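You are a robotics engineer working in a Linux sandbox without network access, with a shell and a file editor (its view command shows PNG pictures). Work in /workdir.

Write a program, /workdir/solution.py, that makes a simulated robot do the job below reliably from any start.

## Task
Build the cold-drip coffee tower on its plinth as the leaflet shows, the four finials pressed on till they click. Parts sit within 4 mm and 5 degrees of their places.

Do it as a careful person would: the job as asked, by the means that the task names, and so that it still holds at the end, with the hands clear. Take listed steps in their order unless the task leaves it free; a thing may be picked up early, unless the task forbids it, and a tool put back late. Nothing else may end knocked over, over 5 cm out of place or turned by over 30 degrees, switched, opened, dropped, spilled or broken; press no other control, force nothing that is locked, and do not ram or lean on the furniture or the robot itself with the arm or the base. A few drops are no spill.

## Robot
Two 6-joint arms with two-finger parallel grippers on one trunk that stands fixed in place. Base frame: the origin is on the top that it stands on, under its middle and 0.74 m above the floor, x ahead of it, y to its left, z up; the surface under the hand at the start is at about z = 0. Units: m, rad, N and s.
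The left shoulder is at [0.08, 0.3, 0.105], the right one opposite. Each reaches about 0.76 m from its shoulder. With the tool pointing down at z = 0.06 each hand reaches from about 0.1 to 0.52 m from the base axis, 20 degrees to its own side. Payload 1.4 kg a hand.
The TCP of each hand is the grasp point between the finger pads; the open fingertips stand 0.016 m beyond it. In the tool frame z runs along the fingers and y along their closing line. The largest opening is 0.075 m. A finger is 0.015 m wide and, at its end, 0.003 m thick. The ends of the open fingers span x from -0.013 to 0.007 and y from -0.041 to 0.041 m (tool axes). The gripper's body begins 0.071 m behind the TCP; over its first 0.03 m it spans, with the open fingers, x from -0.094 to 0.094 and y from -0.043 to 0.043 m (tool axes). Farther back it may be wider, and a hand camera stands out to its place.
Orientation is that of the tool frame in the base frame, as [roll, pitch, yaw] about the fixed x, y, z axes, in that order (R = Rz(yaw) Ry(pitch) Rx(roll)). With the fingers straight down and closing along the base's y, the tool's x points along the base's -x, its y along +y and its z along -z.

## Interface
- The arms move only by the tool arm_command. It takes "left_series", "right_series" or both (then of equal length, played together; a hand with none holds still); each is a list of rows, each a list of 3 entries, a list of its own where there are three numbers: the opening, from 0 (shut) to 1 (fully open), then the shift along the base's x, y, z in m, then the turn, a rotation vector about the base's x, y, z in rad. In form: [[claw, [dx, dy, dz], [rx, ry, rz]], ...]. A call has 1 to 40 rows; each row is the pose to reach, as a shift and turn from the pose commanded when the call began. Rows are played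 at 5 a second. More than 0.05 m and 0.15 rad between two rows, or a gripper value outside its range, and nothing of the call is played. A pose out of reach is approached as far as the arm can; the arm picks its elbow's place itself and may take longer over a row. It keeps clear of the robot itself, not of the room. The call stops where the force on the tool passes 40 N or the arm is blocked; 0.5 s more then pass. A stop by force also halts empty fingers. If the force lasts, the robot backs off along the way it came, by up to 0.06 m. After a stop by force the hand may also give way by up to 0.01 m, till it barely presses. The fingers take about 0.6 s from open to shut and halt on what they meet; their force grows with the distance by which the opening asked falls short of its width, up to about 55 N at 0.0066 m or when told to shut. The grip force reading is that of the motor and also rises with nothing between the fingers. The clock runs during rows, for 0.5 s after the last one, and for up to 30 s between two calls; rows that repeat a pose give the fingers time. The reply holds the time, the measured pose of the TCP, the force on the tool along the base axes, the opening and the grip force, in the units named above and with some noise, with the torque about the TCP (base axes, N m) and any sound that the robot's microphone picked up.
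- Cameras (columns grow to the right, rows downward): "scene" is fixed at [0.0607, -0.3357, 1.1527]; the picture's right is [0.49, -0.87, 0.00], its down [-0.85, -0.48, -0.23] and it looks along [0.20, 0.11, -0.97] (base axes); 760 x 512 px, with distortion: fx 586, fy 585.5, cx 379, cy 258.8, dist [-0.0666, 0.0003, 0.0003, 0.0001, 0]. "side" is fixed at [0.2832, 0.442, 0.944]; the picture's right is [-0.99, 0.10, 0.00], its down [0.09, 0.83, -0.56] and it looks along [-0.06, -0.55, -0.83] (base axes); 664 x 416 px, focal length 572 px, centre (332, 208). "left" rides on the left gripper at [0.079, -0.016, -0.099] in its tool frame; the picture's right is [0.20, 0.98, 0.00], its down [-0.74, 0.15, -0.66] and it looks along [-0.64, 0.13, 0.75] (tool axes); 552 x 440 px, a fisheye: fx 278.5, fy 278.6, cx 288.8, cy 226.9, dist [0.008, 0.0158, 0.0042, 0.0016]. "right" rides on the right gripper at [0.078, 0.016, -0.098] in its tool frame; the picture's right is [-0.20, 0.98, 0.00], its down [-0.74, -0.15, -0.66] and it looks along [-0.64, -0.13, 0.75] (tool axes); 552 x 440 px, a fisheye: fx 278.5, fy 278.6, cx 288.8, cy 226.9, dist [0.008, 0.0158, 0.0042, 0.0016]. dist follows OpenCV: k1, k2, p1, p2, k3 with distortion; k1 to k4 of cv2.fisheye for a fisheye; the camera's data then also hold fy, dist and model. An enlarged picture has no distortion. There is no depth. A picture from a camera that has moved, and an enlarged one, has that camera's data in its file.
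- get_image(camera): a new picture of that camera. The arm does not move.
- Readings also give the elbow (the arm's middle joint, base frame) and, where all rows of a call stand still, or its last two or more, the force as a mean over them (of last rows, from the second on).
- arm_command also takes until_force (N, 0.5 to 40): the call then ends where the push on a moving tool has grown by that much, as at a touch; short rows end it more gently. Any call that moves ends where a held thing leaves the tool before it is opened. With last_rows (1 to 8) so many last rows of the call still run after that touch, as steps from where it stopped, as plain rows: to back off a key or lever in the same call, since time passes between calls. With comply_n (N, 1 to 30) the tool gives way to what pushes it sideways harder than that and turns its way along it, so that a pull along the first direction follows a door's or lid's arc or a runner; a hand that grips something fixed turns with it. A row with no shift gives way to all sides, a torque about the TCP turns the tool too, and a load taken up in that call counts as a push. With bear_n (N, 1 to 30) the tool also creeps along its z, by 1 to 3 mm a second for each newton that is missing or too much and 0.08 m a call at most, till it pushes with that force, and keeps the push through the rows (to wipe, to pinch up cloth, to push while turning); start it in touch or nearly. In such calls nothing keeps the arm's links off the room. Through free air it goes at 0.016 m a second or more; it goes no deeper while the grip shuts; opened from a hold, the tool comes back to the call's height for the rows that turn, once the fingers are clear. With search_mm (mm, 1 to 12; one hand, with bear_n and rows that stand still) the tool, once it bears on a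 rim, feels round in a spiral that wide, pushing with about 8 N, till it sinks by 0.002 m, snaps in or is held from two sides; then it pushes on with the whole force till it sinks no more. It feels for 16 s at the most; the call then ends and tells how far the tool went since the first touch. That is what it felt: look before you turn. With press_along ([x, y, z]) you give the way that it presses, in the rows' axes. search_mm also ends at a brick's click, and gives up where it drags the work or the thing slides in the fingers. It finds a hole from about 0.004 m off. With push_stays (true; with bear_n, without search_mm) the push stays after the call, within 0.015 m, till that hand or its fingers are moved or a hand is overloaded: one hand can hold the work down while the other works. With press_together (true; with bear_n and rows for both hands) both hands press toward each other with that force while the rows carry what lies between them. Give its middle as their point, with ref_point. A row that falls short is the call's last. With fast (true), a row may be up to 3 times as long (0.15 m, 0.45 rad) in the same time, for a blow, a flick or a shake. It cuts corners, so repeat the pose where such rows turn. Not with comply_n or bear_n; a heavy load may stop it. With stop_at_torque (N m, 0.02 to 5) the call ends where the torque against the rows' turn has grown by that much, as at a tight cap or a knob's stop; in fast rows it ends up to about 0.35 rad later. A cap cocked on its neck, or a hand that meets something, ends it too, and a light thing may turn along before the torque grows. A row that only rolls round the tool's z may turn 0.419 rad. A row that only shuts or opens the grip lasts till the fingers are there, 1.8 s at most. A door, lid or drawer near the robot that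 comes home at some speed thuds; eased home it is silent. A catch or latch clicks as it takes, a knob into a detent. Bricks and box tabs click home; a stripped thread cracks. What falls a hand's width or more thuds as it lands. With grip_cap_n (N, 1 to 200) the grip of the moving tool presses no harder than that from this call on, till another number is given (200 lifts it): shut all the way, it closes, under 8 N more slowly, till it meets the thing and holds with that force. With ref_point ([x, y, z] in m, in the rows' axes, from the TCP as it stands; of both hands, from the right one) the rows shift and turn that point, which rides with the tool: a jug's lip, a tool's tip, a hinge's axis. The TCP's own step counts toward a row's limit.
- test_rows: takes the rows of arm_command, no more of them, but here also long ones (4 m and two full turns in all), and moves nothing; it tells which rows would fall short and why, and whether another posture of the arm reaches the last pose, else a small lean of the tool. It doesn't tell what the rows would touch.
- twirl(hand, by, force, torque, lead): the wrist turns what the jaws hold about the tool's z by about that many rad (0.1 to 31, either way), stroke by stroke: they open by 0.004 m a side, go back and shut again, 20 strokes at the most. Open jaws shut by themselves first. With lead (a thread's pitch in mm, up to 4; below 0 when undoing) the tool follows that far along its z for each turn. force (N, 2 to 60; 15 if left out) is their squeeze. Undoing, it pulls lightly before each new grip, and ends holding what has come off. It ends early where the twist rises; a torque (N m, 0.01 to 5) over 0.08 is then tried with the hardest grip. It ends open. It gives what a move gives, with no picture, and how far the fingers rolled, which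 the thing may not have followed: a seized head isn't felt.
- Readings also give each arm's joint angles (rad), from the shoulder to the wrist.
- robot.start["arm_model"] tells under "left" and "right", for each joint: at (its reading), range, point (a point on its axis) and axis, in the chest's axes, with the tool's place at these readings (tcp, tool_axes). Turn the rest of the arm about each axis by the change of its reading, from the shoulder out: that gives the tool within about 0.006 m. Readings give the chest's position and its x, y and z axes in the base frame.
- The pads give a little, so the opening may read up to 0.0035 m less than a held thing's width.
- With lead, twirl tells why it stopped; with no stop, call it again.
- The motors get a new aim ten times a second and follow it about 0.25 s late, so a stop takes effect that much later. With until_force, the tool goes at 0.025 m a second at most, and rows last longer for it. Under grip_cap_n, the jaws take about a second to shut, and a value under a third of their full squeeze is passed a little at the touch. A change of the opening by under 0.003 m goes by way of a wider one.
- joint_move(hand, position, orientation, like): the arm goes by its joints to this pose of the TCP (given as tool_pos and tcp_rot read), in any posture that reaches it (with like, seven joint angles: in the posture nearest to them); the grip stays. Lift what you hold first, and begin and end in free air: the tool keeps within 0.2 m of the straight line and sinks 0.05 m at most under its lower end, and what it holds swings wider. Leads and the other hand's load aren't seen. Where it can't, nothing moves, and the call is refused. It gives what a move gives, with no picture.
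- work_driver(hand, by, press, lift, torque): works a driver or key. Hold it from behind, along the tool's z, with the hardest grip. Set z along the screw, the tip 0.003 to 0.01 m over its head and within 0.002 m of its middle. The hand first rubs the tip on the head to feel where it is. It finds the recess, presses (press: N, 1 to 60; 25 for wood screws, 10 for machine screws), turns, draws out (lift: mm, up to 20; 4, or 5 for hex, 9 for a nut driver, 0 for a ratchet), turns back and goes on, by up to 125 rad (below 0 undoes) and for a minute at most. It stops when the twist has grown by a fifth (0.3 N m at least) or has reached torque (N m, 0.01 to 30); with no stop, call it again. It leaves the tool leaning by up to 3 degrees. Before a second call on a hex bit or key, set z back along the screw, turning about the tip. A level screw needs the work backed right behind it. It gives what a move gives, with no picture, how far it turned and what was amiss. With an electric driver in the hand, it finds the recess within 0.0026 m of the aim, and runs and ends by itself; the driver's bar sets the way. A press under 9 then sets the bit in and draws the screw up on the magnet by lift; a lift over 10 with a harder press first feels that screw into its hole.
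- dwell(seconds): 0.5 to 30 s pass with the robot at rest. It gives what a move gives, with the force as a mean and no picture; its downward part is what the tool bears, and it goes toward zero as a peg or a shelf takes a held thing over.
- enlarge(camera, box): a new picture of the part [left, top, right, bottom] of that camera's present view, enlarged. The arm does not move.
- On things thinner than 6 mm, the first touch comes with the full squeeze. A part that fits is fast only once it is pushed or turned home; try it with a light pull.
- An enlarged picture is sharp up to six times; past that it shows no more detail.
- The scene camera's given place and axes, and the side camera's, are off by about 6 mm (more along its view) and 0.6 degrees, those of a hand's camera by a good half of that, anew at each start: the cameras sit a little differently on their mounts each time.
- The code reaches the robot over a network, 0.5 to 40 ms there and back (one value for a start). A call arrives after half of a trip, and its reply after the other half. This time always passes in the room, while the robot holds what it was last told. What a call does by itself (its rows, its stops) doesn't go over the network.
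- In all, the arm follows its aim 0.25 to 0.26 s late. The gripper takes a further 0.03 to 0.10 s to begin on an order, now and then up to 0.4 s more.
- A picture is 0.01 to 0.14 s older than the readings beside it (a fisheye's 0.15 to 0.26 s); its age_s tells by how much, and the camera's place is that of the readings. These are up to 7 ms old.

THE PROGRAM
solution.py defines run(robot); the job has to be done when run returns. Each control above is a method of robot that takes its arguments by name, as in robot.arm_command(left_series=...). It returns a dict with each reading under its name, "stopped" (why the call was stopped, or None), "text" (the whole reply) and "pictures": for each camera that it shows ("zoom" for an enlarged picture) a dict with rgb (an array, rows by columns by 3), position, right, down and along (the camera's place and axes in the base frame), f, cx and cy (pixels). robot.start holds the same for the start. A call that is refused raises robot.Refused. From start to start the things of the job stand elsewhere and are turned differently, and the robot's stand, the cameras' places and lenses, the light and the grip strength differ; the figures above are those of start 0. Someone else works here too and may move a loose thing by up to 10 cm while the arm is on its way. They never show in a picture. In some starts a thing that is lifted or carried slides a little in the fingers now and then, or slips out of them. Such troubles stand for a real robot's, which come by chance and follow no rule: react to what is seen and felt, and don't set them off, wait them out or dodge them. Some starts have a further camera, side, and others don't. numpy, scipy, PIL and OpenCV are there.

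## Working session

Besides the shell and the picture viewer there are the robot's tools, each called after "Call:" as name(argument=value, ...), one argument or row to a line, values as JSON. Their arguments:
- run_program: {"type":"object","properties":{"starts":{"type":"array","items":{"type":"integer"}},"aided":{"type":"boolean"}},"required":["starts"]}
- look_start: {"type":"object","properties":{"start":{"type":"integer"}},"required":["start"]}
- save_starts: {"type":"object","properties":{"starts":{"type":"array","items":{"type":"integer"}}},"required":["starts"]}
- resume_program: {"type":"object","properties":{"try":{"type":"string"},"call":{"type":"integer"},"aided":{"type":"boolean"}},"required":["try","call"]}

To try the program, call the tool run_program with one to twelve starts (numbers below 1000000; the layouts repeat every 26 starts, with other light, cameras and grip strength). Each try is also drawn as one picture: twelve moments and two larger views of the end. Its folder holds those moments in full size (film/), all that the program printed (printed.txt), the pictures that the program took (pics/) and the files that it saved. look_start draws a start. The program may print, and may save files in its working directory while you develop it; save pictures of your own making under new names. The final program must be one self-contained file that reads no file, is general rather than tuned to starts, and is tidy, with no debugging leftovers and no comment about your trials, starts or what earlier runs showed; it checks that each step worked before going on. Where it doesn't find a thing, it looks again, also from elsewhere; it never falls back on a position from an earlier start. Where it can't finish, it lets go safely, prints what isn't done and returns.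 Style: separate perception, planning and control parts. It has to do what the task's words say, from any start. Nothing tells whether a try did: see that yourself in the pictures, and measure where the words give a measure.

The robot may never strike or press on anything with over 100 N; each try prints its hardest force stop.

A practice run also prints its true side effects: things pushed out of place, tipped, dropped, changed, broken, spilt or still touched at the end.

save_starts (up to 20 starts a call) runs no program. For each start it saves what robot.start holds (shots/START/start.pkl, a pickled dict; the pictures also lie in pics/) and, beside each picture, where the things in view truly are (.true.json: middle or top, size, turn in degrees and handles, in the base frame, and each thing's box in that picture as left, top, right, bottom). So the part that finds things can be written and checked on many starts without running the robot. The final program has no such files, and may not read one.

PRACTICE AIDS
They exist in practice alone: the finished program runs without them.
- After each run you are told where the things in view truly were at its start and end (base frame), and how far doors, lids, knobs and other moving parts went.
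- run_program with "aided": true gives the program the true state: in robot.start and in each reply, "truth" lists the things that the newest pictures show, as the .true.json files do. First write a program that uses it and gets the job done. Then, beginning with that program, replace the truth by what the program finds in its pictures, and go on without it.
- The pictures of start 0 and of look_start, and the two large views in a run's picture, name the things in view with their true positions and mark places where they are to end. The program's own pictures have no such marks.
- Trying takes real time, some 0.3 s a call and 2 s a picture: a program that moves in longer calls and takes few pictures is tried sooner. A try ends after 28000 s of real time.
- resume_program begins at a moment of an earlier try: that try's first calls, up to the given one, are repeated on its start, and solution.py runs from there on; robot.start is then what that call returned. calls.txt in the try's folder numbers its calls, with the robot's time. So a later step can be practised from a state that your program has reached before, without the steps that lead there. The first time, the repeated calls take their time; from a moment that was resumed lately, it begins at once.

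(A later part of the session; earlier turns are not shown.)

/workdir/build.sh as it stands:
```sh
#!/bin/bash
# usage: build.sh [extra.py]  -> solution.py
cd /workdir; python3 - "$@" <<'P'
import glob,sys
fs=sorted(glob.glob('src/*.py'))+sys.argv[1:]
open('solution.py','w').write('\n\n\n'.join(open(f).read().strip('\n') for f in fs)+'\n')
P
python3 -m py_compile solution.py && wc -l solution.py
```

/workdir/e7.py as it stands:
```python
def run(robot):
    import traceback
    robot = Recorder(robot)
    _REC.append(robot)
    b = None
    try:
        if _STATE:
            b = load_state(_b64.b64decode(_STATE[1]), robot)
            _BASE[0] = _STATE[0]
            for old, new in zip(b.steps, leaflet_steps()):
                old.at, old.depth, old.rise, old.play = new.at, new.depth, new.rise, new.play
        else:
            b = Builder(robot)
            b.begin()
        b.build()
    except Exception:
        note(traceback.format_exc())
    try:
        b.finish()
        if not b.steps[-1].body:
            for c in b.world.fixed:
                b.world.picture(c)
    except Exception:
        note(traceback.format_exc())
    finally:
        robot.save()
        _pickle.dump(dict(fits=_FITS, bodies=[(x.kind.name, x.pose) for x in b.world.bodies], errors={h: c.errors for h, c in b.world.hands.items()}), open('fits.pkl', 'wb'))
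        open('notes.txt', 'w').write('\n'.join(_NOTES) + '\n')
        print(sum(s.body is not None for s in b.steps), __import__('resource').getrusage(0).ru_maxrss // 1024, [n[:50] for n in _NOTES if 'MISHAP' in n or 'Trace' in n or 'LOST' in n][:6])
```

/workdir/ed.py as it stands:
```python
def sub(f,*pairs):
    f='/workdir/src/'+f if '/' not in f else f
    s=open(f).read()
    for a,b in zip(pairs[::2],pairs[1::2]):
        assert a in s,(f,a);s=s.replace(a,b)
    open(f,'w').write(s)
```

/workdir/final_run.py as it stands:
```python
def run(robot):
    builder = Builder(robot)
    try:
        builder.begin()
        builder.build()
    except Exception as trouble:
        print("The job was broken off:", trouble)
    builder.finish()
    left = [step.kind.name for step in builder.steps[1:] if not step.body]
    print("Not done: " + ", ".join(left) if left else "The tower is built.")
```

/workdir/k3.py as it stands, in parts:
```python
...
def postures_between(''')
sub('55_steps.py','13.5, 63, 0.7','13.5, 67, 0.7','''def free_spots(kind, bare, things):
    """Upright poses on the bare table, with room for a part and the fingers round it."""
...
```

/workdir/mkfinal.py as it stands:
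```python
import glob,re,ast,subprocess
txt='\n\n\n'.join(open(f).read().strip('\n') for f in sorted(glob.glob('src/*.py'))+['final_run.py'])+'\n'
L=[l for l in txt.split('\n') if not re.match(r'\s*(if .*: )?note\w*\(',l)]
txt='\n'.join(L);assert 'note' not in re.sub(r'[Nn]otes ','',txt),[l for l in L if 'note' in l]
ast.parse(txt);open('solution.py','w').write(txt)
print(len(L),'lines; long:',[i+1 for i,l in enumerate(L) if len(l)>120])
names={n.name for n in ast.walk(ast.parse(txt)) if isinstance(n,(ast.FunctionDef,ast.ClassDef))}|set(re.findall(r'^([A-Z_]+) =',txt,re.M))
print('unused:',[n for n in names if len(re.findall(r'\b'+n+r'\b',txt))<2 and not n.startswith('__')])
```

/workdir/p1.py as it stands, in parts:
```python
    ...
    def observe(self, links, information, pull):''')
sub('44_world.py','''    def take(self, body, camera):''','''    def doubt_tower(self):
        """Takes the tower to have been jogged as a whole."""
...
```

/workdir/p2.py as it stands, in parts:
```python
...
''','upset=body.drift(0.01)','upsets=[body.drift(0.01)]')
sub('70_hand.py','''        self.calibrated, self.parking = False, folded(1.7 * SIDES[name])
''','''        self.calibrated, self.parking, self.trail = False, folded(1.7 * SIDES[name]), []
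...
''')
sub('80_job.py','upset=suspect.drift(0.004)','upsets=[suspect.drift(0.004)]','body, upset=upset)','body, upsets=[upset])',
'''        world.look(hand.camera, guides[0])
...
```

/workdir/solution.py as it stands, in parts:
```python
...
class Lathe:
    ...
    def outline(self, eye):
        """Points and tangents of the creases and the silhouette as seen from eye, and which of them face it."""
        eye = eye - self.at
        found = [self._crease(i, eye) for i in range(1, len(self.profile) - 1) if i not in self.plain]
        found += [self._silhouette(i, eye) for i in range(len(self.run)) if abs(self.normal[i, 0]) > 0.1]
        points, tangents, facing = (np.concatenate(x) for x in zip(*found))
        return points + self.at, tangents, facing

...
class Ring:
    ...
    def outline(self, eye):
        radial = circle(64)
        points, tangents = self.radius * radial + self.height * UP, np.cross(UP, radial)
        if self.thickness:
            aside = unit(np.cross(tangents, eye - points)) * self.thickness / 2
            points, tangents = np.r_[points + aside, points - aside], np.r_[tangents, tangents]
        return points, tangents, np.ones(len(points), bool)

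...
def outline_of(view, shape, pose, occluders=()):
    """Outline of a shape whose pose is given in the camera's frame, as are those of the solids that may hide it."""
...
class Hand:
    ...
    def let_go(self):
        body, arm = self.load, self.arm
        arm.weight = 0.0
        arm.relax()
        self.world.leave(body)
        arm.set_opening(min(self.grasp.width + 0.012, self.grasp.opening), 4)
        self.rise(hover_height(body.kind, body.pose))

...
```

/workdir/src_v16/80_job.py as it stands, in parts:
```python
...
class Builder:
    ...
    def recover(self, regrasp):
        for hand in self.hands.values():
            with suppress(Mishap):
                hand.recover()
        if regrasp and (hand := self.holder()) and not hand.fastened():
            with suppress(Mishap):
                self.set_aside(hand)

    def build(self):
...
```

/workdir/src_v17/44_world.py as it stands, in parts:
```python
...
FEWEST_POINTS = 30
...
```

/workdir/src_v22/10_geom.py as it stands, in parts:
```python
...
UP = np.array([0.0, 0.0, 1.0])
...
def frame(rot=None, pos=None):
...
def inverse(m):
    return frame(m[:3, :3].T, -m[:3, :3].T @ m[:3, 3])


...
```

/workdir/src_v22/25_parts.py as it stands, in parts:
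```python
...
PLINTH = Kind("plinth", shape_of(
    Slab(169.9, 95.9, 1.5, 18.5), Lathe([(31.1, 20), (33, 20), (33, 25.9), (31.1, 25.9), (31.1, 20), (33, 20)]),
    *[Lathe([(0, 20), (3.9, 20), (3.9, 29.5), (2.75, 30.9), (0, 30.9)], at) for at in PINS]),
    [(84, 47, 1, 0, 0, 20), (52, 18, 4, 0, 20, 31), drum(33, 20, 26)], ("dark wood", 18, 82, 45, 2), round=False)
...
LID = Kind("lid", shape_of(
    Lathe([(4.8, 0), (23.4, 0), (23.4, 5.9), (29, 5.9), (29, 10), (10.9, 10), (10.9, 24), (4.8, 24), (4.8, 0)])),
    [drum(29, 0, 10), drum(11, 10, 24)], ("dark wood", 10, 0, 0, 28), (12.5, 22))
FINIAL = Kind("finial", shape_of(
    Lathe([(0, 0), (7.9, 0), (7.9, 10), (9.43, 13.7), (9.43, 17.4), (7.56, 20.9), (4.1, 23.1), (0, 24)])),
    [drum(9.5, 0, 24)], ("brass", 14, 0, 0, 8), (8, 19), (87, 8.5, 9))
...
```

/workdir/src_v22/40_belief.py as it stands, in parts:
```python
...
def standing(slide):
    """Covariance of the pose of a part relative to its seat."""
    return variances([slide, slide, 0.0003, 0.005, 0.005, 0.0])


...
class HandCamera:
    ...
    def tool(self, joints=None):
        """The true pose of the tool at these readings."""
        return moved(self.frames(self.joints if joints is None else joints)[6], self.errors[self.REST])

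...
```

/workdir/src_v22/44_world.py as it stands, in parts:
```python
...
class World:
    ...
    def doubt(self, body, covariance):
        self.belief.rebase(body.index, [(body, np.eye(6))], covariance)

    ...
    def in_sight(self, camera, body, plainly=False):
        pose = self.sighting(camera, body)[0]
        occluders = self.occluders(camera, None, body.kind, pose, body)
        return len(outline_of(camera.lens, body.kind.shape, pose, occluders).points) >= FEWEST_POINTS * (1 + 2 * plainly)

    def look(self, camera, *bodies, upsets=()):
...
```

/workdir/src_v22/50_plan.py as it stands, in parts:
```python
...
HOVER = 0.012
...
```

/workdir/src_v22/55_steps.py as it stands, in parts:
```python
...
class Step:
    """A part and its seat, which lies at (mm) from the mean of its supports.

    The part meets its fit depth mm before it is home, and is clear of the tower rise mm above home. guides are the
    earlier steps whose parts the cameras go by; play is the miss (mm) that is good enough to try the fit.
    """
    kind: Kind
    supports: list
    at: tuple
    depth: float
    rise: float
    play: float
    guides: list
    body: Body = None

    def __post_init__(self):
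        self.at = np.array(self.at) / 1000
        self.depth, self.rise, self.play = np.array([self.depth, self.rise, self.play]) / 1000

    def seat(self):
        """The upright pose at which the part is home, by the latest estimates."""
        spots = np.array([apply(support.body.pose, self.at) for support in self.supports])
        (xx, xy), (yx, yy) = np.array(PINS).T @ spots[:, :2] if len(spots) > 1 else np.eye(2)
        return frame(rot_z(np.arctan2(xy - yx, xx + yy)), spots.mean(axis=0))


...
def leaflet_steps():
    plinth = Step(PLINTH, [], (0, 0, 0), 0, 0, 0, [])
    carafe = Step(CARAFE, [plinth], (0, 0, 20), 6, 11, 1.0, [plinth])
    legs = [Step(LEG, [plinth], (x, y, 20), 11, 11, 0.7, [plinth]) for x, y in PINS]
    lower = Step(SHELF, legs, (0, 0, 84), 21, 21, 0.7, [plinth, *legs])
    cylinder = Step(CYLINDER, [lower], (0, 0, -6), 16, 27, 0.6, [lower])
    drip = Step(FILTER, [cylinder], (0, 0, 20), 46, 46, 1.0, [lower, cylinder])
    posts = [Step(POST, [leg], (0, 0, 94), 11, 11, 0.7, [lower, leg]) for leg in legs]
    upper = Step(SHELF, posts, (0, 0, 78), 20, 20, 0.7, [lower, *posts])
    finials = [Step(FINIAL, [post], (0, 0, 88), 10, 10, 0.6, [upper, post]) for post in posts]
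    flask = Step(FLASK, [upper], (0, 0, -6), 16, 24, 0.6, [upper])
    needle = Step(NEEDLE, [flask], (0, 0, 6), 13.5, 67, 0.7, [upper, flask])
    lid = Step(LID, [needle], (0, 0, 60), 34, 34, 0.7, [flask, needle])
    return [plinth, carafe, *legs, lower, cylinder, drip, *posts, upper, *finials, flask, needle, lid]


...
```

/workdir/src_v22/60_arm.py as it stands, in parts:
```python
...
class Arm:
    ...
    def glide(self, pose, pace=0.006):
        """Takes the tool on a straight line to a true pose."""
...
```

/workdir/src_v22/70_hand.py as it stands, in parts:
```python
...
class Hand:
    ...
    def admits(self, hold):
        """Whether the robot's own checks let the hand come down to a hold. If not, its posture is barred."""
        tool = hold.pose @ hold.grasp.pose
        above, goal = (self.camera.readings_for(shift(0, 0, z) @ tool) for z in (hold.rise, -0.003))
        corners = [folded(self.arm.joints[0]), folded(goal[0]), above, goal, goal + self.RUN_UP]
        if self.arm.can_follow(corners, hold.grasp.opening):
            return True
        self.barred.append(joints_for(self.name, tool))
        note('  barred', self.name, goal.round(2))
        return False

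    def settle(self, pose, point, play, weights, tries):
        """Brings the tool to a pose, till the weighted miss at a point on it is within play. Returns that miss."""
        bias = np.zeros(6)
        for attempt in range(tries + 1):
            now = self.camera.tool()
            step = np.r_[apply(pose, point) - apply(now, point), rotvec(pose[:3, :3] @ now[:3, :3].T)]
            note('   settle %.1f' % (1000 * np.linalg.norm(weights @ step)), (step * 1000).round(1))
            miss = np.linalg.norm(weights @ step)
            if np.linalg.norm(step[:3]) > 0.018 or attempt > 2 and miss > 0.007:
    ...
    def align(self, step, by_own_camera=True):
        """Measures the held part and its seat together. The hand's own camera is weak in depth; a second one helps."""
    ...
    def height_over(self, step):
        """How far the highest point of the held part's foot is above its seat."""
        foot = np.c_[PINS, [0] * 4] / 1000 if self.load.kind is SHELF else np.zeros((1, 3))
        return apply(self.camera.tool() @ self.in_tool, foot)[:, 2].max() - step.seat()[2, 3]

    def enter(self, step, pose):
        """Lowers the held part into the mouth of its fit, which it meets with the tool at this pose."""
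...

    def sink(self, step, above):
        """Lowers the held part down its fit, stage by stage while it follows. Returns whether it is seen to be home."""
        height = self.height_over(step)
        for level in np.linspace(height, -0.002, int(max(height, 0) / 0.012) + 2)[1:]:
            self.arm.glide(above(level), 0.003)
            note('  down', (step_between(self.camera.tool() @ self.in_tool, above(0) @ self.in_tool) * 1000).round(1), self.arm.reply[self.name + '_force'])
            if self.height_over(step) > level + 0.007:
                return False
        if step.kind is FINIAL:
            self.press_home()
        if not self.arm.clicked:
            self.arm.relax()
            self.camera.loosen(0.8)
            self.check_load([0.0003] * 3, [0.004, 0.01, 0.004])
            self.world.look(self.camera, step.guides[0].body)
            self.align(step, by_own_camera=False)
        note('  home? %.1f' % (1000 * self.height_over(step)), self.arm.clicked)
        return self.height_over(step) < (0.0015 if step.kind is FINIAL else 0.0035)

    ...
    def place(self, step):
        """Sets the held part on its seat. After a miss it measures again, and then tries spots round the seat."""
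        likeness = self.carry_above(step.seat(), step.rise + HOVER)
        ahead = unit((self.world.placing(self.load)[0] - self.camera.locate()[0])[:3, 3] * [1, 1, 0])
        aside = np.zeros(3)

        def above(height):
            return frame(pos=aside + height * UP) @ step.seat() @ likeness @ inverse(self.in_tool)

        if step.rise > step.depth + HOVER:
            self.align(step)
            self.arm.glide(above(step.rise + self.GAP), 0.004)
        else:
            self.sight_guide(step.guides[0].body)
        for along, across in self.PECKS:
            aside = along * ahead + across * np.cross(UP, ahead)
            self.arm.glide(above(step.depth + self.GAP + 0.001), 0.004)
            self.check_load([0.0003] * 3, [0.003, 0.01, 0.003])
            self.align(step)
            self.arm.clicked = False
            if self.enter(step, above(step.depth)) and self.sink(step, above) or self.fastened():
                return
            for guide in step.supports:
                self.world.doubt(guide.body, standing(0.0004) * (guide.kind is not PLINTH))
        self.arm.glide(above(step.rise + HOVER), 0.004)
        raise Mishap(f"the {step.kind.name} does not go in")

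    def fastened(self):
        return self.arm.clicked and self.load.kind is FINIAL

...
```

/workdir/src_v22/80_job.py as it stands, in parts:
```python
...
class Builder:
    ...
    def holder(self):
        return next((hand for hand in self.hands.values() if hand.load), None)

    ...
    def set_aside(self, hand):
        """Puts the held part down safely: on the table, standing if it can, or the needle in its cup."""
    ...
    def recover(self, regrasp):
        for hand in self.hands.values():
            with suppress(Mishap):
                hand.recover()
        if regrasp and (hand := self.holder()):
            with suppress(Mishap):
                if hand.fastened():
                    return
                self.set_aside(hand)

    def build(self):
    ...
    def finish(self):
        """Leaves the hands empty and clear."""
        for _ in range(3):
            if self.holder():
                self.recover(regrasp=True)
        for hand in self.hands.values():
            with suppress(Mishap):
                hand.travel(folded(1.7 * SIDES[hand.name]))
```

```bash
cd /workdir && awk '$1>=879' runs/022_start145/notes.txt | grep -v settle | cut -c1-110 | head -75; awk '$1>=879' runs/022_start145/notes.txt | tail -22| cut -c1-110
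```

```text
879 STEP lid right 0.6 42 0.022 True 
882     see ri lid 0.88 237 [-1.2 -2.1 -0.1] [-4.  2. -0.]
884     see ri lid 0.87 242 [0.1 0.4 0.1] [-2. -0.  0.]
886     see ri lid 0.77 245 [ 0.6  0.3 -0.1] [-0. -0.  0.]
888   grip lid 0.0205 56.8
889     see ri lid* 0.78 214 [ 0.3 -0.1  0.9] [  4. -10.  -4.]
891     see ri lid* 0.82 214 [-0.   0.1  0.2] [-1.  0.  0.]
895     see ri lid* 0.77 214 [-0. -0.  0.] [-3.  1.  0.]
896     see ri water flask 0.62 686 [ 0.9 -0.2 -0.5] [1. 2. 0.]
898     see ri lid* 0.78 214 [-0.1  0.   0. ] [-2.  1.  0.]
899     see ri water flask 0.64 688 [ 0.1  0.2 -0.1] [1. 1. 0.]
900     see ri valve needle 0.75 188 [-0.4  0.4  0.9] [-1. -2. -0.]
901     see le water flask 0.54 615 [-0.2  0.5  0.1] [-0.  0.  0.]
901     see le valve needle 0.69 172 [ 0.1 -0.6 -0.1] [ 2.  5. -0.]
901     see le lid* 0.72 216 [ 0.5 -0.3 -0.5] [0. 6. 0.]
901   second view True
907   entered -8.2 [  1.4  -0.5   8.2 -13.3 -28.6  21.9]
908   down [ -2.   -0.4 -17.1   0.2  -0.8  -1.3] [1.6, 0.4, 2.3]
909   down [-2.1 -0.1 -6.9 -0.6 -2.5 -3.3] [1.0, 0.4, 1.8]
910   down [-4.5  1.1 -5.1 13.8 32.1 -0.7] [0.8, 0.6, 3.4]
912     see ri lid* 0.77 214 [-0.2  0.   0.2] [-5. -1.  0.]
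913     see ri water flask 0.65 686 [ 0.2  0.1 -0.2] [1. 2. 0.]
914     see ri valve needle 0.72 186 [-0.3  0.3  1. ] [-1. -2.  0.]
915     see le water flask 0.52 619 [-0.3  0.5  0.1] [-0. -1. -0.]
915     see le valve needle 0.72 173 [ 0.2 -0.5 -0.4] [ 3.  4. -0.]
915     see le lid* 0.70 217 [ 0.4 -0.1 -0. ] [-0.  5.  0.]
915   second view True
924   entered -10.3 [  2.2  -0.9  10.3 -13.1 -48.5   3.5]
925   down [ -2.1  -0.1 -10.5   5.5  -1.2  -3.4] [1.9, 0.2, 1.5]
926   down [-5.   0.7 -5.3 13.6 31.7 -5.8] [0.3, 1.3, 4.1]
928     see ri lid* 0.79 213 [-0.2 -0.   0.1] [-6.  0. -0.]
929     see ri water flask 0.63 687 [ 0.9  0.6 -0.3] [1. 1. 0.]
930     see ri valve needle 0.73 187 [-0.7 -0.   0.9] [-1. -2.  0.]
931     see le water flask 0.53 614 [-0.2  0.5  0.2] [-0. -1. -0.]
931     see le valve needle 0.70 173 [ 0.5 -0.6 -0.5] [3. 3. 0.]
931     see le lid* 0.71 215 [ 0.5 -0.   0.1] [-1.  4.  0.]
931   second view True
941   entered -7.6 [  2.1   1.3   7.6 -21.5 -47.   51.6]
942   down [ -1.8  -0.9 -17.4   1.9   4.2   5.3] [1.3, -0.5, 1.8]
943   down [-2.3 -0.7 -6.8  3.1  3.5  4.7] [1.7, -0.3, 1.3]
944   down [-5.1 -0.1 -5.6 10.8 33.5 -1.3] [1.0, 1.7, 3.1]
946     see ri lid* 0.80 213 [-0.4  0.1  0.1] [-3.  2.  0.]
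947     see ri water flask 0.63 687 [ 0.3  0.  -0.2] [1. 2. 0.]
948     see ri valve needle 0.73 189 [-0.6  0.8  1. ] [-2. -4. -0.]
949     see le water flask 0.54 619 [-0.2  0.5  0.2] [-0. -2. -0.]
949     see le valve needle 0.71 173 [ 0.2 -0.7 -0.4] [ 3.  4. -0.]
949     see le lid* 0.67 217 [-0.1 -0.   0.2] [-1.  4.  0.]
949   second view True
954   entered -9.7 [  0.6  -1.9   9.7 -22.5 -43.6  22.8]
955   down [ -2.2  -1.2 -16.1   0.3   1.1  -0.5] [1.0, 0.3, 2.5]
956   down [-2.9  0.  -7.2 -0.5 -0.6 -0.6] [1.2, 0.9, 2.5]
957   down [-3.7  0.4 -5.3 14.2 31.3  1.8] [0.3, 0.9, 5.7]
959     see ri lid* 0.79 213 [-0.2  0.1  0. ] [-1.  2.  0.]
960     see ri water flask 0.65 686 [ 0.5  0.3 -0.1] [1. 1. 0.]
961     see ri valve needle 0.73 185 [-0.5  0.5  0.7] [-1. -3. -0.]
962     see le water flask 0.55 617 [-0.2  0.5  0.2] [-0. -2. -0.]
962     see le valve needle 0.70 173 [ 0.2 -0.5 -0.4] [ 3.  3. -0.]
962     see le lid* 0.71 211 [ 0.4 -0.  -0. ] [3. 6. 0.]
962   second view True
967   entered -5.9 [ -0.7  -0.4   5.9 -11.6 -47.6   3.1]
968   down [ -2.3  -0.9 -19.2   4.5  -3.5  -4.4] [0.3, 0.3, 2.1]
969   down [-2.  -1.  -9.1  4.5 -3.8 -2.3] [0.9, -0.1, 2.1]
970   down [-4.9  0.1 -5.6 12.9 24.4 -3.3] [1.0, 0.5, 3.8]
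972     see ri lid* 0.77 214 [-0.3  0.1  0.1] [-1.  1.  0.]
973     see ri water flask 0.64 688 [ 0.3 -0.2 -0.7] [0. 1. 0.]
974     see ri valve needle 0.72 189 [-0.6  0.7  0.9] [-1. -2. -0.]
975     see le water flask 0.54 618 [-0.1  0.4  0.2] [-0. -2. -0.]
975     see le valve needle 0.70 173 [ 0.3 -0.5 -0.4] [ 3.  1. -0.]
975     see le lid* 0.77 160 [ 0.1 -0.  -0. ] [-3.  4.  1.]
975   second view True
983   entered -8.2 [  0.7  -1.    8.2 -20.4 -42.6  25.4]
984   down [ -2.5   0.5 -17.1   0.1   1.3   3.5] [2.0, 1.1, 1.7]
985   down [-2.7  0.5 -7.4  0.9 -0.6  3.4] [0.9, -0.1, 1.6]
986   down [-4.3  0.8 -5.7 13.2 28.5  2.5] [0.1, 0.0, 4.1]
988     see ri lid* 0.80 214 [-0.2  0.1  0.1] [ 2.  4. -0.]
1029    settle 1.0 [ -0.2   0.4   0.8   1.4 -23.2  15.1]
1030    settle 2.1 [ -2.1   0.9  -1.7  -0.4 -13.3  22.7]
1031    settle 2.6 [ -2.4   0.9   0.1  -3.5 -19.6  23.4]
1032    settle 0.6 [ -0.1   0.4  -0.5   0.8 -14.6  25. ]
1033   entered -9.7 [  0.8  -0.2   9.7 -12.9 -43.5  27.7]
1034   down [ -3.1   0.5 -15.9   0.5   2.5  -0.6] [0.7, 0.3, 1.8]
1035   down [-1.2  0.3 -7.7  5.2  5.2  1.6] [0.2, 0.4, 2.1]
1036   down [-3.2  0.8 -0.2  7.9 12.2 -3.8] [-0.4, -1.9, 1.0]
1038     see ri lid* 0.80 199 [-0.1  0.   0.1] [-0. -1. -0.]
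1039     see ri water flask 0.67 535 [ 0.8  1.  -0.2] [2. 3. 0.]
1040     see le water flask 0.56 540 [-0.2  0.4  0.1] [-1. -3. -0.]
1040     see le valve needle 0.45 77 [-0.3 -0.1  0. ] [-1.  2. -0.]
1040     see le lid* 0.70 221 [ 0.6 -0.5 -0.4] [2. 1. 0.]
1040   second view True
1040   home? 0.3 False
1044     see ri water flask 0.71 503 [ 0.3 -0.4 -0.2] [ 2. -1. -0.]
1045     see ri lid 0.83 226 [-0.1  0.4 -1. ] [16. 15. -0.]
1046     see le water flask 0.56 526 [-0.   0.4  0.1] [-1. -3.  0.]
1046     see le valve needle 0.59 129 [-0.  -0.6 -0.4] [ 5.  3. -0.]
1046     see le lid 0.74 257 [ 0.3 -0.4  0.1] [5. 2. 0.]
1046   placed [True, True] [ 0.1  0.8 -0.3] 0.2
1047     see ri lid 0.85 227 [ 0.   0.8 -0.5] [4. 2. 0.]
```

```bash
cd /workdir && sed -n 50,123p src/25_parts.py | cut -c1-150; for r in 021 022; do for d in runs/${r}_start*; do awk -v d=$d '/STEP/{if(n>1)print d,st, "pecks",n; st=$3" "$4" "$5" "$6" "$7; n=0} / entered/{n++} END{if(n>1)print d,st,"pecks",n}' $d/notes.txt; done; done | cut -c6-80
```

```text
def drum(radius, bottom, top, bore=0):
    return 0, 0, radius, bore, bottom, top


def corners_of(blocks):
    """Corners of the boxes round some blocks."""
    return np.array([(x * (half_x + corner), y * (half_y + corner), z) for half_x, half_y, corner, _, *levels in blocks
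                     for x, y, z in itertools.product((-1, 1), (-1, 1), levels)])


def block_distances(points, things):
    """Distance from each point to the nearest of some things, each given by its pose and its blocks."""
    backs = np.float32([back for pose, blocks in things for back in [inverse(pose)] * len(blocks)])
    half_x, half_y, corner, bore, bottom, top = np.float32(np.concatenate([blocks for _, blocks in things])).T
    x, y, z = (np.float32(points) @ backs[:, k, :3].T + backs[:, k, 3] for k in range(3))
    side = np.hypot(np.maximum(np.abs(x) - half_x, 0), np.maximum(np.abs(y) - half_y, 0)) - corner
    side, end = np.maximum(side, np.where(bore > 0, bore - np.hypot(x, y), -1)), np.maximum(bottom - z, z - top)
    return np.where((side > 0) & (end > 0), np.hypot(side, end), np.maximum(side, end)).min(axis=-1)


PINS = [(x, y) for x in (-52, 52) for y in (-18, 18)]
RACK_PINS = [(x, y) for y in (-27, 27) for x in (-103, -51, 1, 53)]
RACK_CUP = (105, 0)
SPIGOT = Lathe([(5.25, 0), (13.6, 0), (14.95, 1.3), (14.95, 15.9), (5.25, 15.9), (5.25, 0)])

PLINTH = Kind("plinth", shape_of(
    Slab(169.9, 95.9, 1.5, 18.5), Lathe([(31.1, 20), (33, 20), (33, 25.9), (31.1, 25.9), (31.1, 20), (33, 20)]),
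    *[Lathe([(0, 20), (3.9, 20), (3.9, 29.5), (2.75, 30.9), (0, 30.9)], at) for at in PINS]),
    [(84, 47, 1, 0, 0, 20), (52, 18, 4, 0, 20, 31), drum(33, 20, 26)], ("dark wood", 18, 82, 45, 2), round=False)
RACK = Kind("rack", shape_of(
    Slab(249.8, 89.8, 0, 8.4), Lathe([(0, 8.4), (10.8, 8.4), (10.8, 22.8), (0, 22.8)], RACK_CUP)),
    [(124, 44, 1, 0, 0, 9), (104, 27, 11, 0, 9, 24)], ("light wood", 9, 122, 42, 2), round=False)
LEG = Kind("wooden leg", shape_of(Lathe([(0, 0), (8.42, 0), (8.42, 84.1)] + pin(84.1, 105.1))),
           [drum(8.5, 0, 84), drum(4, 84, 105)], grip=(64, 17), toppled=(90, 8.45, 8))
POST = Kind("brass post", shape_of(Lathe([(0, 0), (6.9, 0), (6.9, 78)] + pin(78, 98))),
            [drum(7, 0, 78), drum(4, 78, 98)], grip=(58, 14), toppled=(90, 6.9, 7), weight=0.7)
SHELF = Kind("shelf", shape_of(Slab(131.8, 57.6, 0.15, 9.85, 8, [(0, 0, 15.5)] + [(x, y, 4.55) for x, y in PINS])),
             [(58, 21, 8, 15.5, 0, 10)], ("dark wood", 9, 57, 20, 8), (2, 58), round=False)
CARAFE = Kind("carafe", shape_of(
    Lathe([(0, 1.1), (28.55, 1.1), (28.55, 46.1), (22, 62), (0, 62)], clear=True, plain=(2, 3)),
    Ring(21.45, 61.05, 2.1), Ring(28.65, 29.4), Ring(28.65, 43.6)),
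    [drum(28.5, 0, 54), drum(23, 54, 62)], ("glass", 32, 0, 0, 28), (24, 57), (90, 28.6, 27), squeeze=30)
CYLINDER = Kind("coffee cylinder", shape_of(
    SPIGOT, Lathe([(0, 15.9), (23.95, 15.9), (23.95, 66), (0, 66)], clear=True, plain=(2,)),
    Ring(22.35, 65, 2.05), Ring(24.2, 49.2, 0.7)),
    [drum(15, 0, 16), drum(24, 16, 66, 21)], ("glass", 38, 0, 0, 24), (42, 48), (90, 24.2, 23), squeeze=30)
FLASK = Kind("water flask", shape_of(
    SPIGOT, Lathe([(0, 16), (28.5, 16), (28.5, 72), (0, 72)], clear=True, plain=(2,)),
    Ring(26.95, 71.25, 1.85), *[Ring(28.65, z, 0.75) for z in (31.7, 43.7, 55.7)]),
    [drum(15, 0, 16), drum(28.5, 16, 72, 25.5)], ("glass", 42, 0, 0, 28), (48, 57), (90, 28.7, 27), squeeze=30)
FILTER = Kind("drip filter", shape_of(
    Lathe([(0, 0), (17.3, 0), (19.45, 2.7), (19.45, 9), (3, 9), (3, 46.7), (5.95, 46.7), (5.95, 58.4), (4.5, 60),
           (0, 60)])),
    [drum(19.5, 0, 9), drum(6, 9, 60)], ("white", 8, 0, 0, 18), (47, 12), (105, 21.1, 11))
NEEDLE = Kind("valve needle", shape_of(
    Lathe([(0, 0), (3.9, 0), (3.9, 13.4), (8.92, 13.4), (8.92, 16.3)] + pin(16.3, 93.8))),
    [drum(9, 13, 17), drum(4, 0, 94)], grip=(76, 8), toppled=(93.8, 10, 4.5))
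LID = Kind("lid", shape_of(
    Lathe([(4.8, 0), (23.4, 0), (23.4, 5.9), (29, 5.9), (29, 10), (10.9, 10), (10.9, 24), (4.8, 24), (4.8, 0)])),
    [drum(29, 0, 10), drum(11, 10, 24)], ("dark wood", 10, 0, 0, 28), (12.5, 22))
FINIAL = Kind("finial", shape_of(
    Lathe([(0, 0), (7.9, 0), (7.9, 10), (9.43, 13.7), (9.43, 17.4), (7.56, 20.9), (4.1, 23.1), (0, 24)])),
    [drum(9.5, 0, 24)], ("brass", 14, 0, 0, 8), (8, 19), (87, 8.5, 9))
LEAFLET = Kind("leaflet", [(Slab(298, 430, -0.1, 0.1), frame(rot_y(-np.pi / 2), (0, 0, 0.149)))],
               [(3, 215, 2, 0, 0, 298)], round=False)
LEAFLET_LEAN = 0.535

GLASSES = [CARAFE, CYLINDER, FLASK]
STOCK = {PLINTH: 1, RACK: 1, SHELF: 2, CARAFE: 1, CYLINDER: 1, FLASK: 1, FILTER: 1, LID: 1, FINIAL: 4,
         LEG: 4, POST: 4, NEEDLE: 1}
ON_RACK = [(LEG if y < 0 else POST, shift(x / 1000, y / 1000, 0.009)) for x, y in RACK_PINS] + [
    (NEEDLE, shift(RACK_CUP[0] / 1000, RACK_CUP[1] / 1000, 0.0098))]
021_start130 wooden leg right 1.02 24 pecks 2
021_start130 wooden leg right 1.03 30 pecks 2
021_start130 lid right 0.58 48 0.022 pecks 2
021_start131 coffee cylinder right 1.07 24 pecks 2
021_start131 finial right 0.7 30 0.019 pecks 2
021_start131 water flask right 0.87 36 pecks 3
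021_start132 wooden leg right 1.07 24 pecks 2
021_start132 wooden leg right 1.06 24 pecks 2
021_start134 coffee cylinder right 0.99 24 pecks 2
021_start134 lid right 0.58 48 0.022 pecks 3
021_start135 finial right 0.68 30 0.019 pecks 2
021_start135 lid left 0.57 48 0.022 pecks 2
021_start137 wooden leg right 0.95 30 pecks 2
021_start138 water flask right 0.99 36 pecks 2
021_start139 lid right 0.61 42 0.022 pecks 5
021_start140 brass post left 1.03 30 pecks 18
021_start141 wooden leg left 1.02 30 pecks 3
021_start148 finial left 0.67 30 0.019 pecks 2
022_start133 shelf left 0.52 30 0.058 pecks 2
022_start143 brass post left 1.03 30 pecks 2
022_start144 water flask right 0.71 56 pecks 2
022_start145 lid right 0.6 42 0.022 pecks 9
022_start146 wooden leg right 1.03 30 pecks 2
022_start147 lid right 0.58 48 0.022 pecks 5
022_start150 lid right 0.59 48 0.022 pecks 5
022_start151 wooden leg left 0.87 36 pecks 5
022_start151 shelf right 0.76 16 0.058 pecks 3
```

```bash
cd /workdir && for d in runs/02[12]_start*; do awk -v d=${d:5} '/STEP lid/{on=1} on&&/ down/{s=s" "substr($0,index($0,"["),20)} on&&/ entered|placed/{if(s)print d,s; s=""}' $d/notes.txt | head -3; done | tr -s ' ' | cut -c1-110; awk '$1>=259 && $1<=336' runs/022_start151/notes.txt | grep -v settle | cut -c1-100 | head -48
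```

```text
021_start130 [ -1.3 0.6 -10.1 [ -3.7 -0.8 -4.6 -
021_start130 [ -1.2 0.1 -16.1 [ 0.3 -0.3 -6.6 -2. [-1.4 -0.5 -1.5 -8.1
021_start131 [ 0.8 0.1 -10.4 [ 0.4 0. -0.4 -7.4
021_start132 [ 0.2 -0.4 -17.3 [ 1. -0.9 -7.8 -0.9 [-0.3 -0.1 -0.9 1.7
021_start134 [ -1.3 -0.8 -16. [-0.9 -0.9 -7.5 0.4 [ -1.7 -1.4 -4. -
021_start134 [ -1.1 -1.4 -17.1 [-0.6 -0.9 -7.8 2.5 [-1.8 -1.3 -3.7 -6.1
021_start134 [ -1.5 -0.3 -18.1 [-0.3 -0.4 -9.1 4.4 [-1.4 -1.2 -1.3 -7.8
021_start135 [-0.9 1.3 -9.5 2.4 [-1. 1.5 -4.6 20.3
021_start135 [ -1.3 0.3 -17. [-0. -0.8 -7.1 3.4 [-0.7 -0.1 0.2 5. 
021_start138 [ 0.1 -0.7 -15.5 [-0.5 -0.9 -6.8 -3.3 [ -0.5 -0.9 -0.6 -
021_start139 [ -1.6 -0. -15.3 [-1.6 -0.5 -6.5 -0.1 [ -3.6 -1.7 -4.4 -
021_start139 [ -1.6 -0.4 -15.6 [-1. -0.3 -7.3 0.8 [ -3.7 -1.8 -4.8 -
021_start139 [ -1.4 -0.6 -15.2 [-0.6 -0.3 -7.5 0. [ -3.6 -1.9 -3.4 -
021_start141 [ 0.9 -0.8 -15.4 [ 0.6 -0.6 -6.7 -0. [ 0.3 -0.7 -0.7 -5. 
021_start148 [ 0.7 -0.7 -10.2 [-0. -0.6 0.5 -9.2
022_start133 [ 0.7 0.2 -14.9 [-0.1 -0.5 -6.5 2.5 [ 0.7 0.7 0. 9. 
022_start137 [ -1. -0.1 -16.9 [-0.4 0.4 -7. -1.6 [-0.8 -0.3 -0.2 -3.9
022_start140 [ -0.1 -0.9 -15.3 [-0.2 -0.3 -6. 4.5 [-0. -0.7 0.1 8.1
022_start142 [ 0.6 -0.4 -15.1 [ 0.7 -0.4 -6.8 1.3 [-0.3 -0.2 -0.5 9.3
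022_start143 [ -0.2 -0.9 -14.7 [-0.2 -0.3 -6.3 4.9 [-0.5 -0.6 0.2 -4.8
022_start144 [ 0.7 -1.1 -17.2 [-0.1 -0.7 -8.3 1.8 [-0.7 -0.1 -0.2 3.2
022_start145 [ -2. -0.4 -17.1 [-2.1 -0.1 -6.9 -0.6 [-4.5 1.1 -5.1 13.8
022_start145 [ -2.1 -0.1 -10.5 [-5. 0.7 -5.3 13.6
022_start145 [ -1.8 -0.9 -17.4 [-2.3 -0.7 -6.8 3.1 [-5.1 -0.1 -5.6 10.8
022_start146 [-0. -1.1 -9.4 -2.5 [-0.9 -1.1 0.3 -5.5
022_start147 [ -0.7 0.7 -15.4 [-0.6 0.4 -6.5 -0.7 [-3.4 0.7 -4.1 4.9
022_start147 [-1.3 1. -9.3 -3.3 [-4.8 1.3 -5.8 4.6
022_start147 [ -0.7 1.7 -14.3 [-2.3 1.2 -7. 1.7 [-4.8 1. -6.1 7.4
022_start149 [ -0.2 0.3 -16.5 [ 0.5 -0.9 -7.1 -3.3 [0.9 0. 0.8 1.2 0.6
022_start150 [ 0.1 0.7 -9.5 6.2 [-3.1 1.4 -4.8 14. 
022_start150 [ -0.3 1. -10.1 [-3.7 2.3 -4.6 15.7
022_start150 [-0.9 1.8 -9.8 -0. [-4.3 3.3 -5. 20.6
022_start151 [ 0.5 -0.5 -15.4 [-0.2 1. -7.9 1.7 [-0.5 -0.6 0.1 -4.1
259 STEP wooden leg left 0.87 36 0.017 True 
262     see le rack 0.94 482 [-3.   6.5 -3. ] [ 6. 11.  3.]
263     see le wooden leg 0.87 284 [ 0.2  0.1 -0.8] [-2.  1. -1.]
265     see le wooden leg 0.90 283 [-0.2 -1.  -0.2] [-2.  1. -0.]
267     see le wooden leg 0.92 280 [ 0.3 -0.1 -0.6] [ 1.  3. -0.]
269   grip wooden leg 0.0155 54.0
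270     see le wooden leg* 0.89 222 [ 0.8 -0.2  0. ] [-7.  8.  3.]
272     see le wooden leg* 0.90 222 [ 0.4  0.1 -0.2] [ 2.  7. -0.]
276     see le wooden leg* 0.85 222 [-0.2  0.6 -0. ] [ 6.  1. -1.]
277     see le plinth 0.56 635 [3.5 2.  1.1] [-19.  22.   4.]
279     see le wooden leg* 0.81 221 [-0.3  0.4  0. ] [ 3.  2. -0.]
280     see le plinth 0.58 593 [-1.7 -0.5  1.1] [-1.  7. -2.]
280   second view False
284   entered -1.2 [  0.7  -0.3   1.2 -13.7  -0.5  -2.1]
286     see le wooden leg* 0.81 221 [ 1.  -0.1  0.1] [ -1. -13.   1.]
287     see le plinth 0.56 585 [-0.5  0.1 -0. ] [0. 4. 0.]
287   second view False
293   entered -2.8 [  0.9   0.5   2.8 -14.9   8.9  29.6]
295     see le wooden leg* 0.78 221 [ 0.5  0.  -0. ] [ 1. -5.  1.]
296     see le plinth 0.60 577 [0.1 0.3 0.7] [1. 3. 2.]
296   second view False
301   entered -1.3 [ -0.3   0.3   1.3  -0.8   5.9 -21.6]
303     see le wooden leg* 0.83 221 [-0.1  0.1 -0. ] [ 2.  1. -0.]
304     see le plinth 0.59 620 [-0.4 -0.2 -0. ] [-2.  3. -1.]
304   second view False
308   entered -1.7 [  0.4   0.3   1.7 -11.4  -0.1 -11.4]
310     see le wooden leg* 0.82 221 [ 0.  -0.1  0. ] [-1. -1. -0.]
311     see le plinth 0.60 602 [-1.6 -0.9  0.4] [-0.  3. -3.]
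311   second view False
314   entered -7.7 [ -0.5  -0.    7.7  -9.4  -9.2 -11.2]
315   down [-1.   0.7  1.1  3.4 -0.9 -3.2] [0.5, -3.7, 1.7]
317     see le wooden leg* 0.80 221 [ 0.3 -0.1  0. ] [-1. -3.  0.]
318     see le plinth 0.58 563 [-0.7  0.2 -0.3] [-2.  6. -1.]
318   second view False
318   home? -0.9 False
322     see le plinth 0.60 563 [-0.2 -0.1 -0.3] [-7.  4. -4.]
323     see le wooden leg 0.85 283 [-1.2  0.4  1.2] [ 6. -8.  0.]
324     see si plinth 0.77 319 [0.  1.3 1.1] [-5. -1. -8.]
324     see si wooden leg 0.73 43 [ 0.8 -0.  -0.9] [ 5.  8. -0.]
324   placed [True, True] [-0.2 -0.2 -0.7] 0.4
325     see le wooden leg 0.87 283 [-0.9 -0.1  0.1] [  2. -10.   0.]
326     see sc wooden leg 0.89 273 [-0.1 -0.1  0.4] [1. 1. 0.]
327     see sc wooden leg 0.91 288 [-0.3 -0.4  0.9] [1. 2. 0.]
328     see si wooden leg 0.73 156 [ 0.2  0.4 -1.3] [-4. -6. -1.]
329     see si wooden leg 0.76 45 [ 0.6 -0.1 -0.4] [ 3.  4. -0.]
333     see le plinth 0.62 599 [-4.4  0.8 -1.5] [ 6.  1. -7.]
334     see le plinth 0.73 526 [-0.  -0.2 -0.1] [-0.  0. -0.]
336 STEP shelf right 0.76 16 0.058 True 
```

```bash
cd /workdir && cat > p3.py <<'E'
from ed import sub
sub('55_steps.py','''    earlier steps whose parts the cameras go by; play is the miss (mm) that is good enough to try the fit.
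''','''    earlier steps whose parts the cameras go by; play is the miss (mm) that is good enough to try the fit. lead_in is
    another fit, which the part must pass first.
''','''    body: Body = None

''','''    body: Body = None
    lead_in: "Step" = None

''','''    lid = Step(LID, [needle], (0, 0, 60), 34, 34, 0.7, [flask, needle])
''','''    over_needle = Step(LID, [needle], (0, 0, 60), 34, 34, 0.7, [])
    lid = Step(LID, [flask], (0, 0, 66), 6, 34, 0.7, [flask, needle], lead_in=over_needle)
''')
sub('70_hand.py','''    def sink(self, step, above):
        """Lowers the held part down its fit, stage by stage while it follows. Returns whether it is seen to be home."""
        height = self.height_over(step)
        for level in np.linspace(height, -0.002, int(max(height, 0) / 0.012) + 2)[1:]:
            self.arm.glide(above(level), 0.003)
''','''    def lower(self, step, above, goal):
        """Lowers the held part down a fit to a height, stage by stage. Returns whether it followed."""
        height = self.height_over(step)
        for level in np.linspace(height, goal, int(max(height - goal - 0.002, 0) / 0.012) + 2)[1:]:
            self.arm.glide(above(step, level), 0.003)
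''','''                return False
        if step.kind is FINIAL:
''','''                return False
        return True

    def insert(self, step, above):
        """Takes the held part through its fits. Returns whether it is seen to be home."""
        stages = [(step.lead_in, step.depth + self.GAP + 0.001)] * bool(step.lead_in) + [(step, -0.002)]
        if not all(self.enter(fit, above(fit, fit.depth)) and self.lower(step, above, goal) for fit, goal in stages):
            return False
        if step.kind is FINIAL:
''','''        aside = np.zeros(3)

        def above(height):
            return frame(pos=aside + height * UP) @ step.seat() @ likeness @ inverse(self.in_tool)

        if step.rise > step.depth + HOVER:
            self.align(step)
            self.arm.glide(above(step.rise + self.GAP), 0.004)
''','''        aside, first = np.zeros(3), step.lead_in or step

        def above(fit, height):
            return frame(pos=aside + height * UP) @ fit.seat() @ likeness @ inverse(self.in_tool)

        if step.rise > first.depth + HOVER:
            self.align(step)
            self.arm.glide(above(first, step.rise + self.GAP), 0.004)
''','above(step.depth + self.GAP + 0.001), 0.004)','above(first, first.depth + self.GAP + 0.001), 0.004)',
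'''            if self.enter(step, above(step.depth)) and self.sink(step, above) or self.fastened():
''','''            if self.insert(step, above) or self.fastened():
''','''            for guide in step.supports:
                self.world.doubt(guide.body, standing(0.0004) * (guide.kind is not PLINTH))
        self.arm.glide(above(step.rise + HOVER), 0.004)''','''            for guide in first.supports:
                self.world.doubt(guide.body, standing(0.0004) * (guide.kind is not PLINTH))
        self.arm.glide(above(first, step.rise + HOVER), 0.004)''')
sub('70_hand.py',"self.camera.tool() @ self.in_tool, above(0) @ self.in_tool","self.camera.tool() @ self.in_tool, above(step, 0) @ self.in_tool")
E
python p3.py; sed -n '/def enter/,/def fastened/p' src/70_hand.py | grep -v note
```

```text
    def enter(self, step, pose):
        """Lowers the held part into the mouth of its fit, which it meets with the tool at this pose."""
        arm, point = self.arm, self.in_tool[:3, 3]
        rates = arm.sinking_rates(point)
        weights = np.diag([1, 1, 0.4, 0.03, 0.03, 0.005 if step.kind.round else 0.055])
        weights[:2, 2] = arm.slopes(point)[:2] @ rates
        arm.relax()
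        poised = self.camera.tool(self.camera.readings_for(pose) - self.GAP * rates)
        if self.settle(poised, point, step.play, weights, 8) > 0.0035:
            raise Mishap("the hand is held up over the seat")
        gap = apply(self.camera.tool(), point)[2] - apply(pose, point)[2]
        arm.advance(rates * (gap + self.BITE), 8)
        return self.height_over(step) < max(step.depth - 0.55 * self.BITE, 0.0035)

    def lower(self, step, above, goal):
        """Lowers the held part down a fit to a height, stage by stage. Returns whether it followed."""
        height = self.height_over(step)
        for level in np.linspace(height, goal, int(max(height - goal - 0.002, 0) / 0.012) + 2)[1:]:
            self.arm.glide(above(step, level), 0.003)
            if self.height_over(step) > level + 0.007:
                return False
        return True

    def insert(self, step, above):
        """Takes the held part through its fits. Returns whether it is seen to be home."""
        stages = [(step.lead_in, step.depth + self.GAP + 0.001)] * bool(step.lead_in) + [(step, -0.002)]
        if not all(self.enter(fit, above(fit, fit.depth)) and self.lower(step, above, goal) for fit, goal in stages):
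            return False
        if step.kind is FINIAL:
            self.press_home()
        if not self.arm.clicked:
            self.arm.relax()
            self.camera.loosen(0.8)
            self.check_load([0.0003] * 3, [0.004, 0.01, 0.004])
            self.world.look(self.camera, step.guides[0].body)
            self.align(step, by_own_camera=False)
        return self.height_over(step) < (0.0015 if step.kind is FINIAL else 0.0035)

    def press_home(self):
        """Presses the held part down, harder and harder, till it clicks."""
        arm, point, force = self.arm, self.in_tool[:3, 3], 0
        arm.relax()
        posture = arm.joints
        while not arm.clicked and force < 18:
            arm.push(posture, point, force + 6, force)
            force += 6
        if force:
            arm.push(posture, point, 0, force)

    def place(self, step):
        """Sets the held part on its seat. After a miss it measures again, and then tries spots round the seat."""
        likeness = self.carry_above(step.seat(), step.rise + HOVER)
        ahead = unit((self.world.placing(self.load)[0] - self.camera.locate()[0])[:3, 3] * [1, 1, 0])
        aside, first = np.zeros(3), step.lead_in or step

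        def above(fit, height):
            return frame(pos=aside + height * UP) @ fit.seat() @ likeness @ inverse(self.in_tool)

        if step.rise > first.depth + HOVER:
            self.align(step)
            self.arm.glide(above(first, step.rise + self.GAP), 0.004)
        else:
            self.sight_guide(step.guides[0].body)
        for along, across in self.PECKS:
            aside = along * ahead + across * np.cross(UP, ahead)
            self.arm.glide(above(first, first.depth + self.GAP + 0.001), 0.004)
            self.check_load([0.0003] * 3, [0.003, 0.01, 0.003])
            self.align(step)
            self.arm.clicked = False
            if self.insert(step, above) or self.fastened():
                return
            for guide in first.supports:
                self.world.doubt(guide.body, standing(0.0004) * (guide.kind is not PLINTH))
        self.arm.glide(above(first, step.rise + HOVER), 0.004)
        raise Mishap(f"the {step.kind.name} does not go in")

    def fastened(self):
```

```bash
cd /workdir && python - <<'E'
from ed import sub
sub('80_job.py','''        for _ in range(3):
            if self.holder():
                self.recover(regrasp=True)
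''','''        for _ in range(3):
            if (hand := self.holder()) and hand.fastened():
                with suppress(Mishap):
                    hand.let_go()
            elif hand:
                self.recover(regrasp=True)
''','''        if regrasp and (hand := self.holder()):
            with suppress(Mishap):
                if hand.fastened():
                    return
                self.set_aside(hand)
''','''        if regrasp and (hand := self.holder()) and not hand.fastened():
            with suppress(Mishap):
                self.set_aside(hand)
''')
E
(timeout 500 python smoke.py 12 > v/o1.txt 2>&1 &  timeout 500 python smoke.py 7 > v/o2.txt 2>&1; wait); tail -n 3 v/o1.txt v/o2.txt | cut -c1-200; python mkfinal.py; cat src/10_geom.py | head -101 | cut -c1-125 | grep -E "def |#" ; grep -n -E "#" solution.py | cut -c1-130
```

```text
==> v/o1.txt <==
12 missing ['carafe', 'lid'] plinth [ 0.27 -0.41] 24s
 done 21 calls 346 pics 368 sim 767 cpu 73 noview 0
   r:0.61/10 r:1.12/16 r:1.04/8 r:1.13/8 r:1.07/8 r:0.92/16 r:1.08/24 r:0.37/30 r:1.03/30 r:0.98/30 r:1.03/30 r:0.99/36 r:0.46/36 r:0.71/30 r:0.69/30 r:0.69/30 r:0.38/48 r:0.81/42 r:0.89/56 r:0.63/42

==> v/o2.txt <==

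 done 0 calls 20 pics 0 sim 87 cpu 29 noview 0
   
2506 lines; long: [1112]
unused: []
# ---------------------------------------------------------------- geometry
def rot_x(a):
def rot_y(a):
def rot_z(a):
def frame(rot=None, pos=None):
def spin(angle):
def skew(v):
def carried(lever):
def variances(*deviations):
def shift(x, y, z):
def inverse(m):
def apply(m, points):
def apply_each(frames, point):
def unit(v):
def turn(rotvec):
def rotvec(rot):
def moved(m, step):
def step_between(a, b):
def yaw_of(m):
def lean_of(m):
def lies(m):
def aligning(a, b):
16:# ---------------------------------------------------------------- geometry
119:# ---------------------------------------------------------------- solids and their outlines
296:# ---------------------------------------------------------------- the kit
421:# ---------------------------------------------------------------- perception: pictures and outline fitting
612:# ---------------------------------------------------------------- the robot's build
726:# ---------------------------------------------------------------- perception: one joint estimate of robot and things
891:# ---------------------------------------------------------------- perception: spotting things on the table by colour
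979:# ---------------------------------------------------------------- perception: keeping track of the things
1153:# ---------------------------------------------------------------- perception: finding what is missing
1369:# ---------------------------------------------------------------- planning: free space, grasps and paths
1624:# ---------------------------------------------------------------- planning: the leaflet's steps
1706:# ---------------------------------------------------------------- control: moving one arm
1887:# ---------------------------------------------------------------- control: what one hand can do
2216:# ---------------------------------------------------------------- the job
```

```bash
cd /workdir && cat v/o2.txt | cut -c1-200 | tail -8; sed -n 1112p solution.py; python - <<'E'
from ed import sub
sub('44_world.py','''        return len(outline_of(camera.lens, body.kind.shape, pose, occluders).points) >= FEWEST_POINTS * (1 + 2 * plainly)
''','''        outline = outline_of(camera.lens, body.kind.shape, pose, occluders)
        return len(outline.points) >= FEWEST_POINTS * (3 if plainly else 1)
''')
E
python mkfinal.py; ls v/world*.pkl
```

```text
    self.adopt_plinth()
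    ~~~~~~~~~~~~~~~~~^^
  File "/workdir/v/_all.py", line 2314, in adopt_plinth
    raise Stuck("the plinth was not found")
dev.Stuck: the plinth was not found

 done 0 calls 20 pics 0 sim 87 cpu 29 noview 0
   
        return len(outline_of(camera.lens, body.kind.shape, pose, occluders).points) >= FEWEST_POINTS * (1 + 2 * plainly)
2507 lines; long: []
unused: []
v/world0.pkl
v/world1.pkl
v/world10.pkl
v/world12.pkl
v/world2.pkl
v/world3.pkl
v/world5.pkl
v/world7.pkl
v/world9.pkl
```

```bash
cd /workdir && grep -n "world" smoke.py | head -5 | cut -c1-220; head -1 v/o2.txt | cut -c1-150; ./build.sh rec.py e7.py; rm -rf src_v23; cp -r src src_v23
```

```text
33:    b=R.b=Builder(R);b.hiding_places=lambda:[];b.world.fixed=b.world.fixed[:1];G['fit_pose']=real_fit
36:        G['fit_pose']=fake_fit;b.world.clutter=[]
39:            if k in b.finder.missing() and all(np.linalg.norm(x.pose[:2,3]-t_['centre'][:2])>.02 for x in b.world.of_kind(k)): b.world.bodies.append(Body(b.world.belief,k,tpose(t_),on_table(.002)))
44:        b.world.zoom=zoom;b.finder.take_stock=lambda c:None
.plinth.pose[:2,3].round(2),'%.0fs'%(time.time()-t))
2664 solution.py
```

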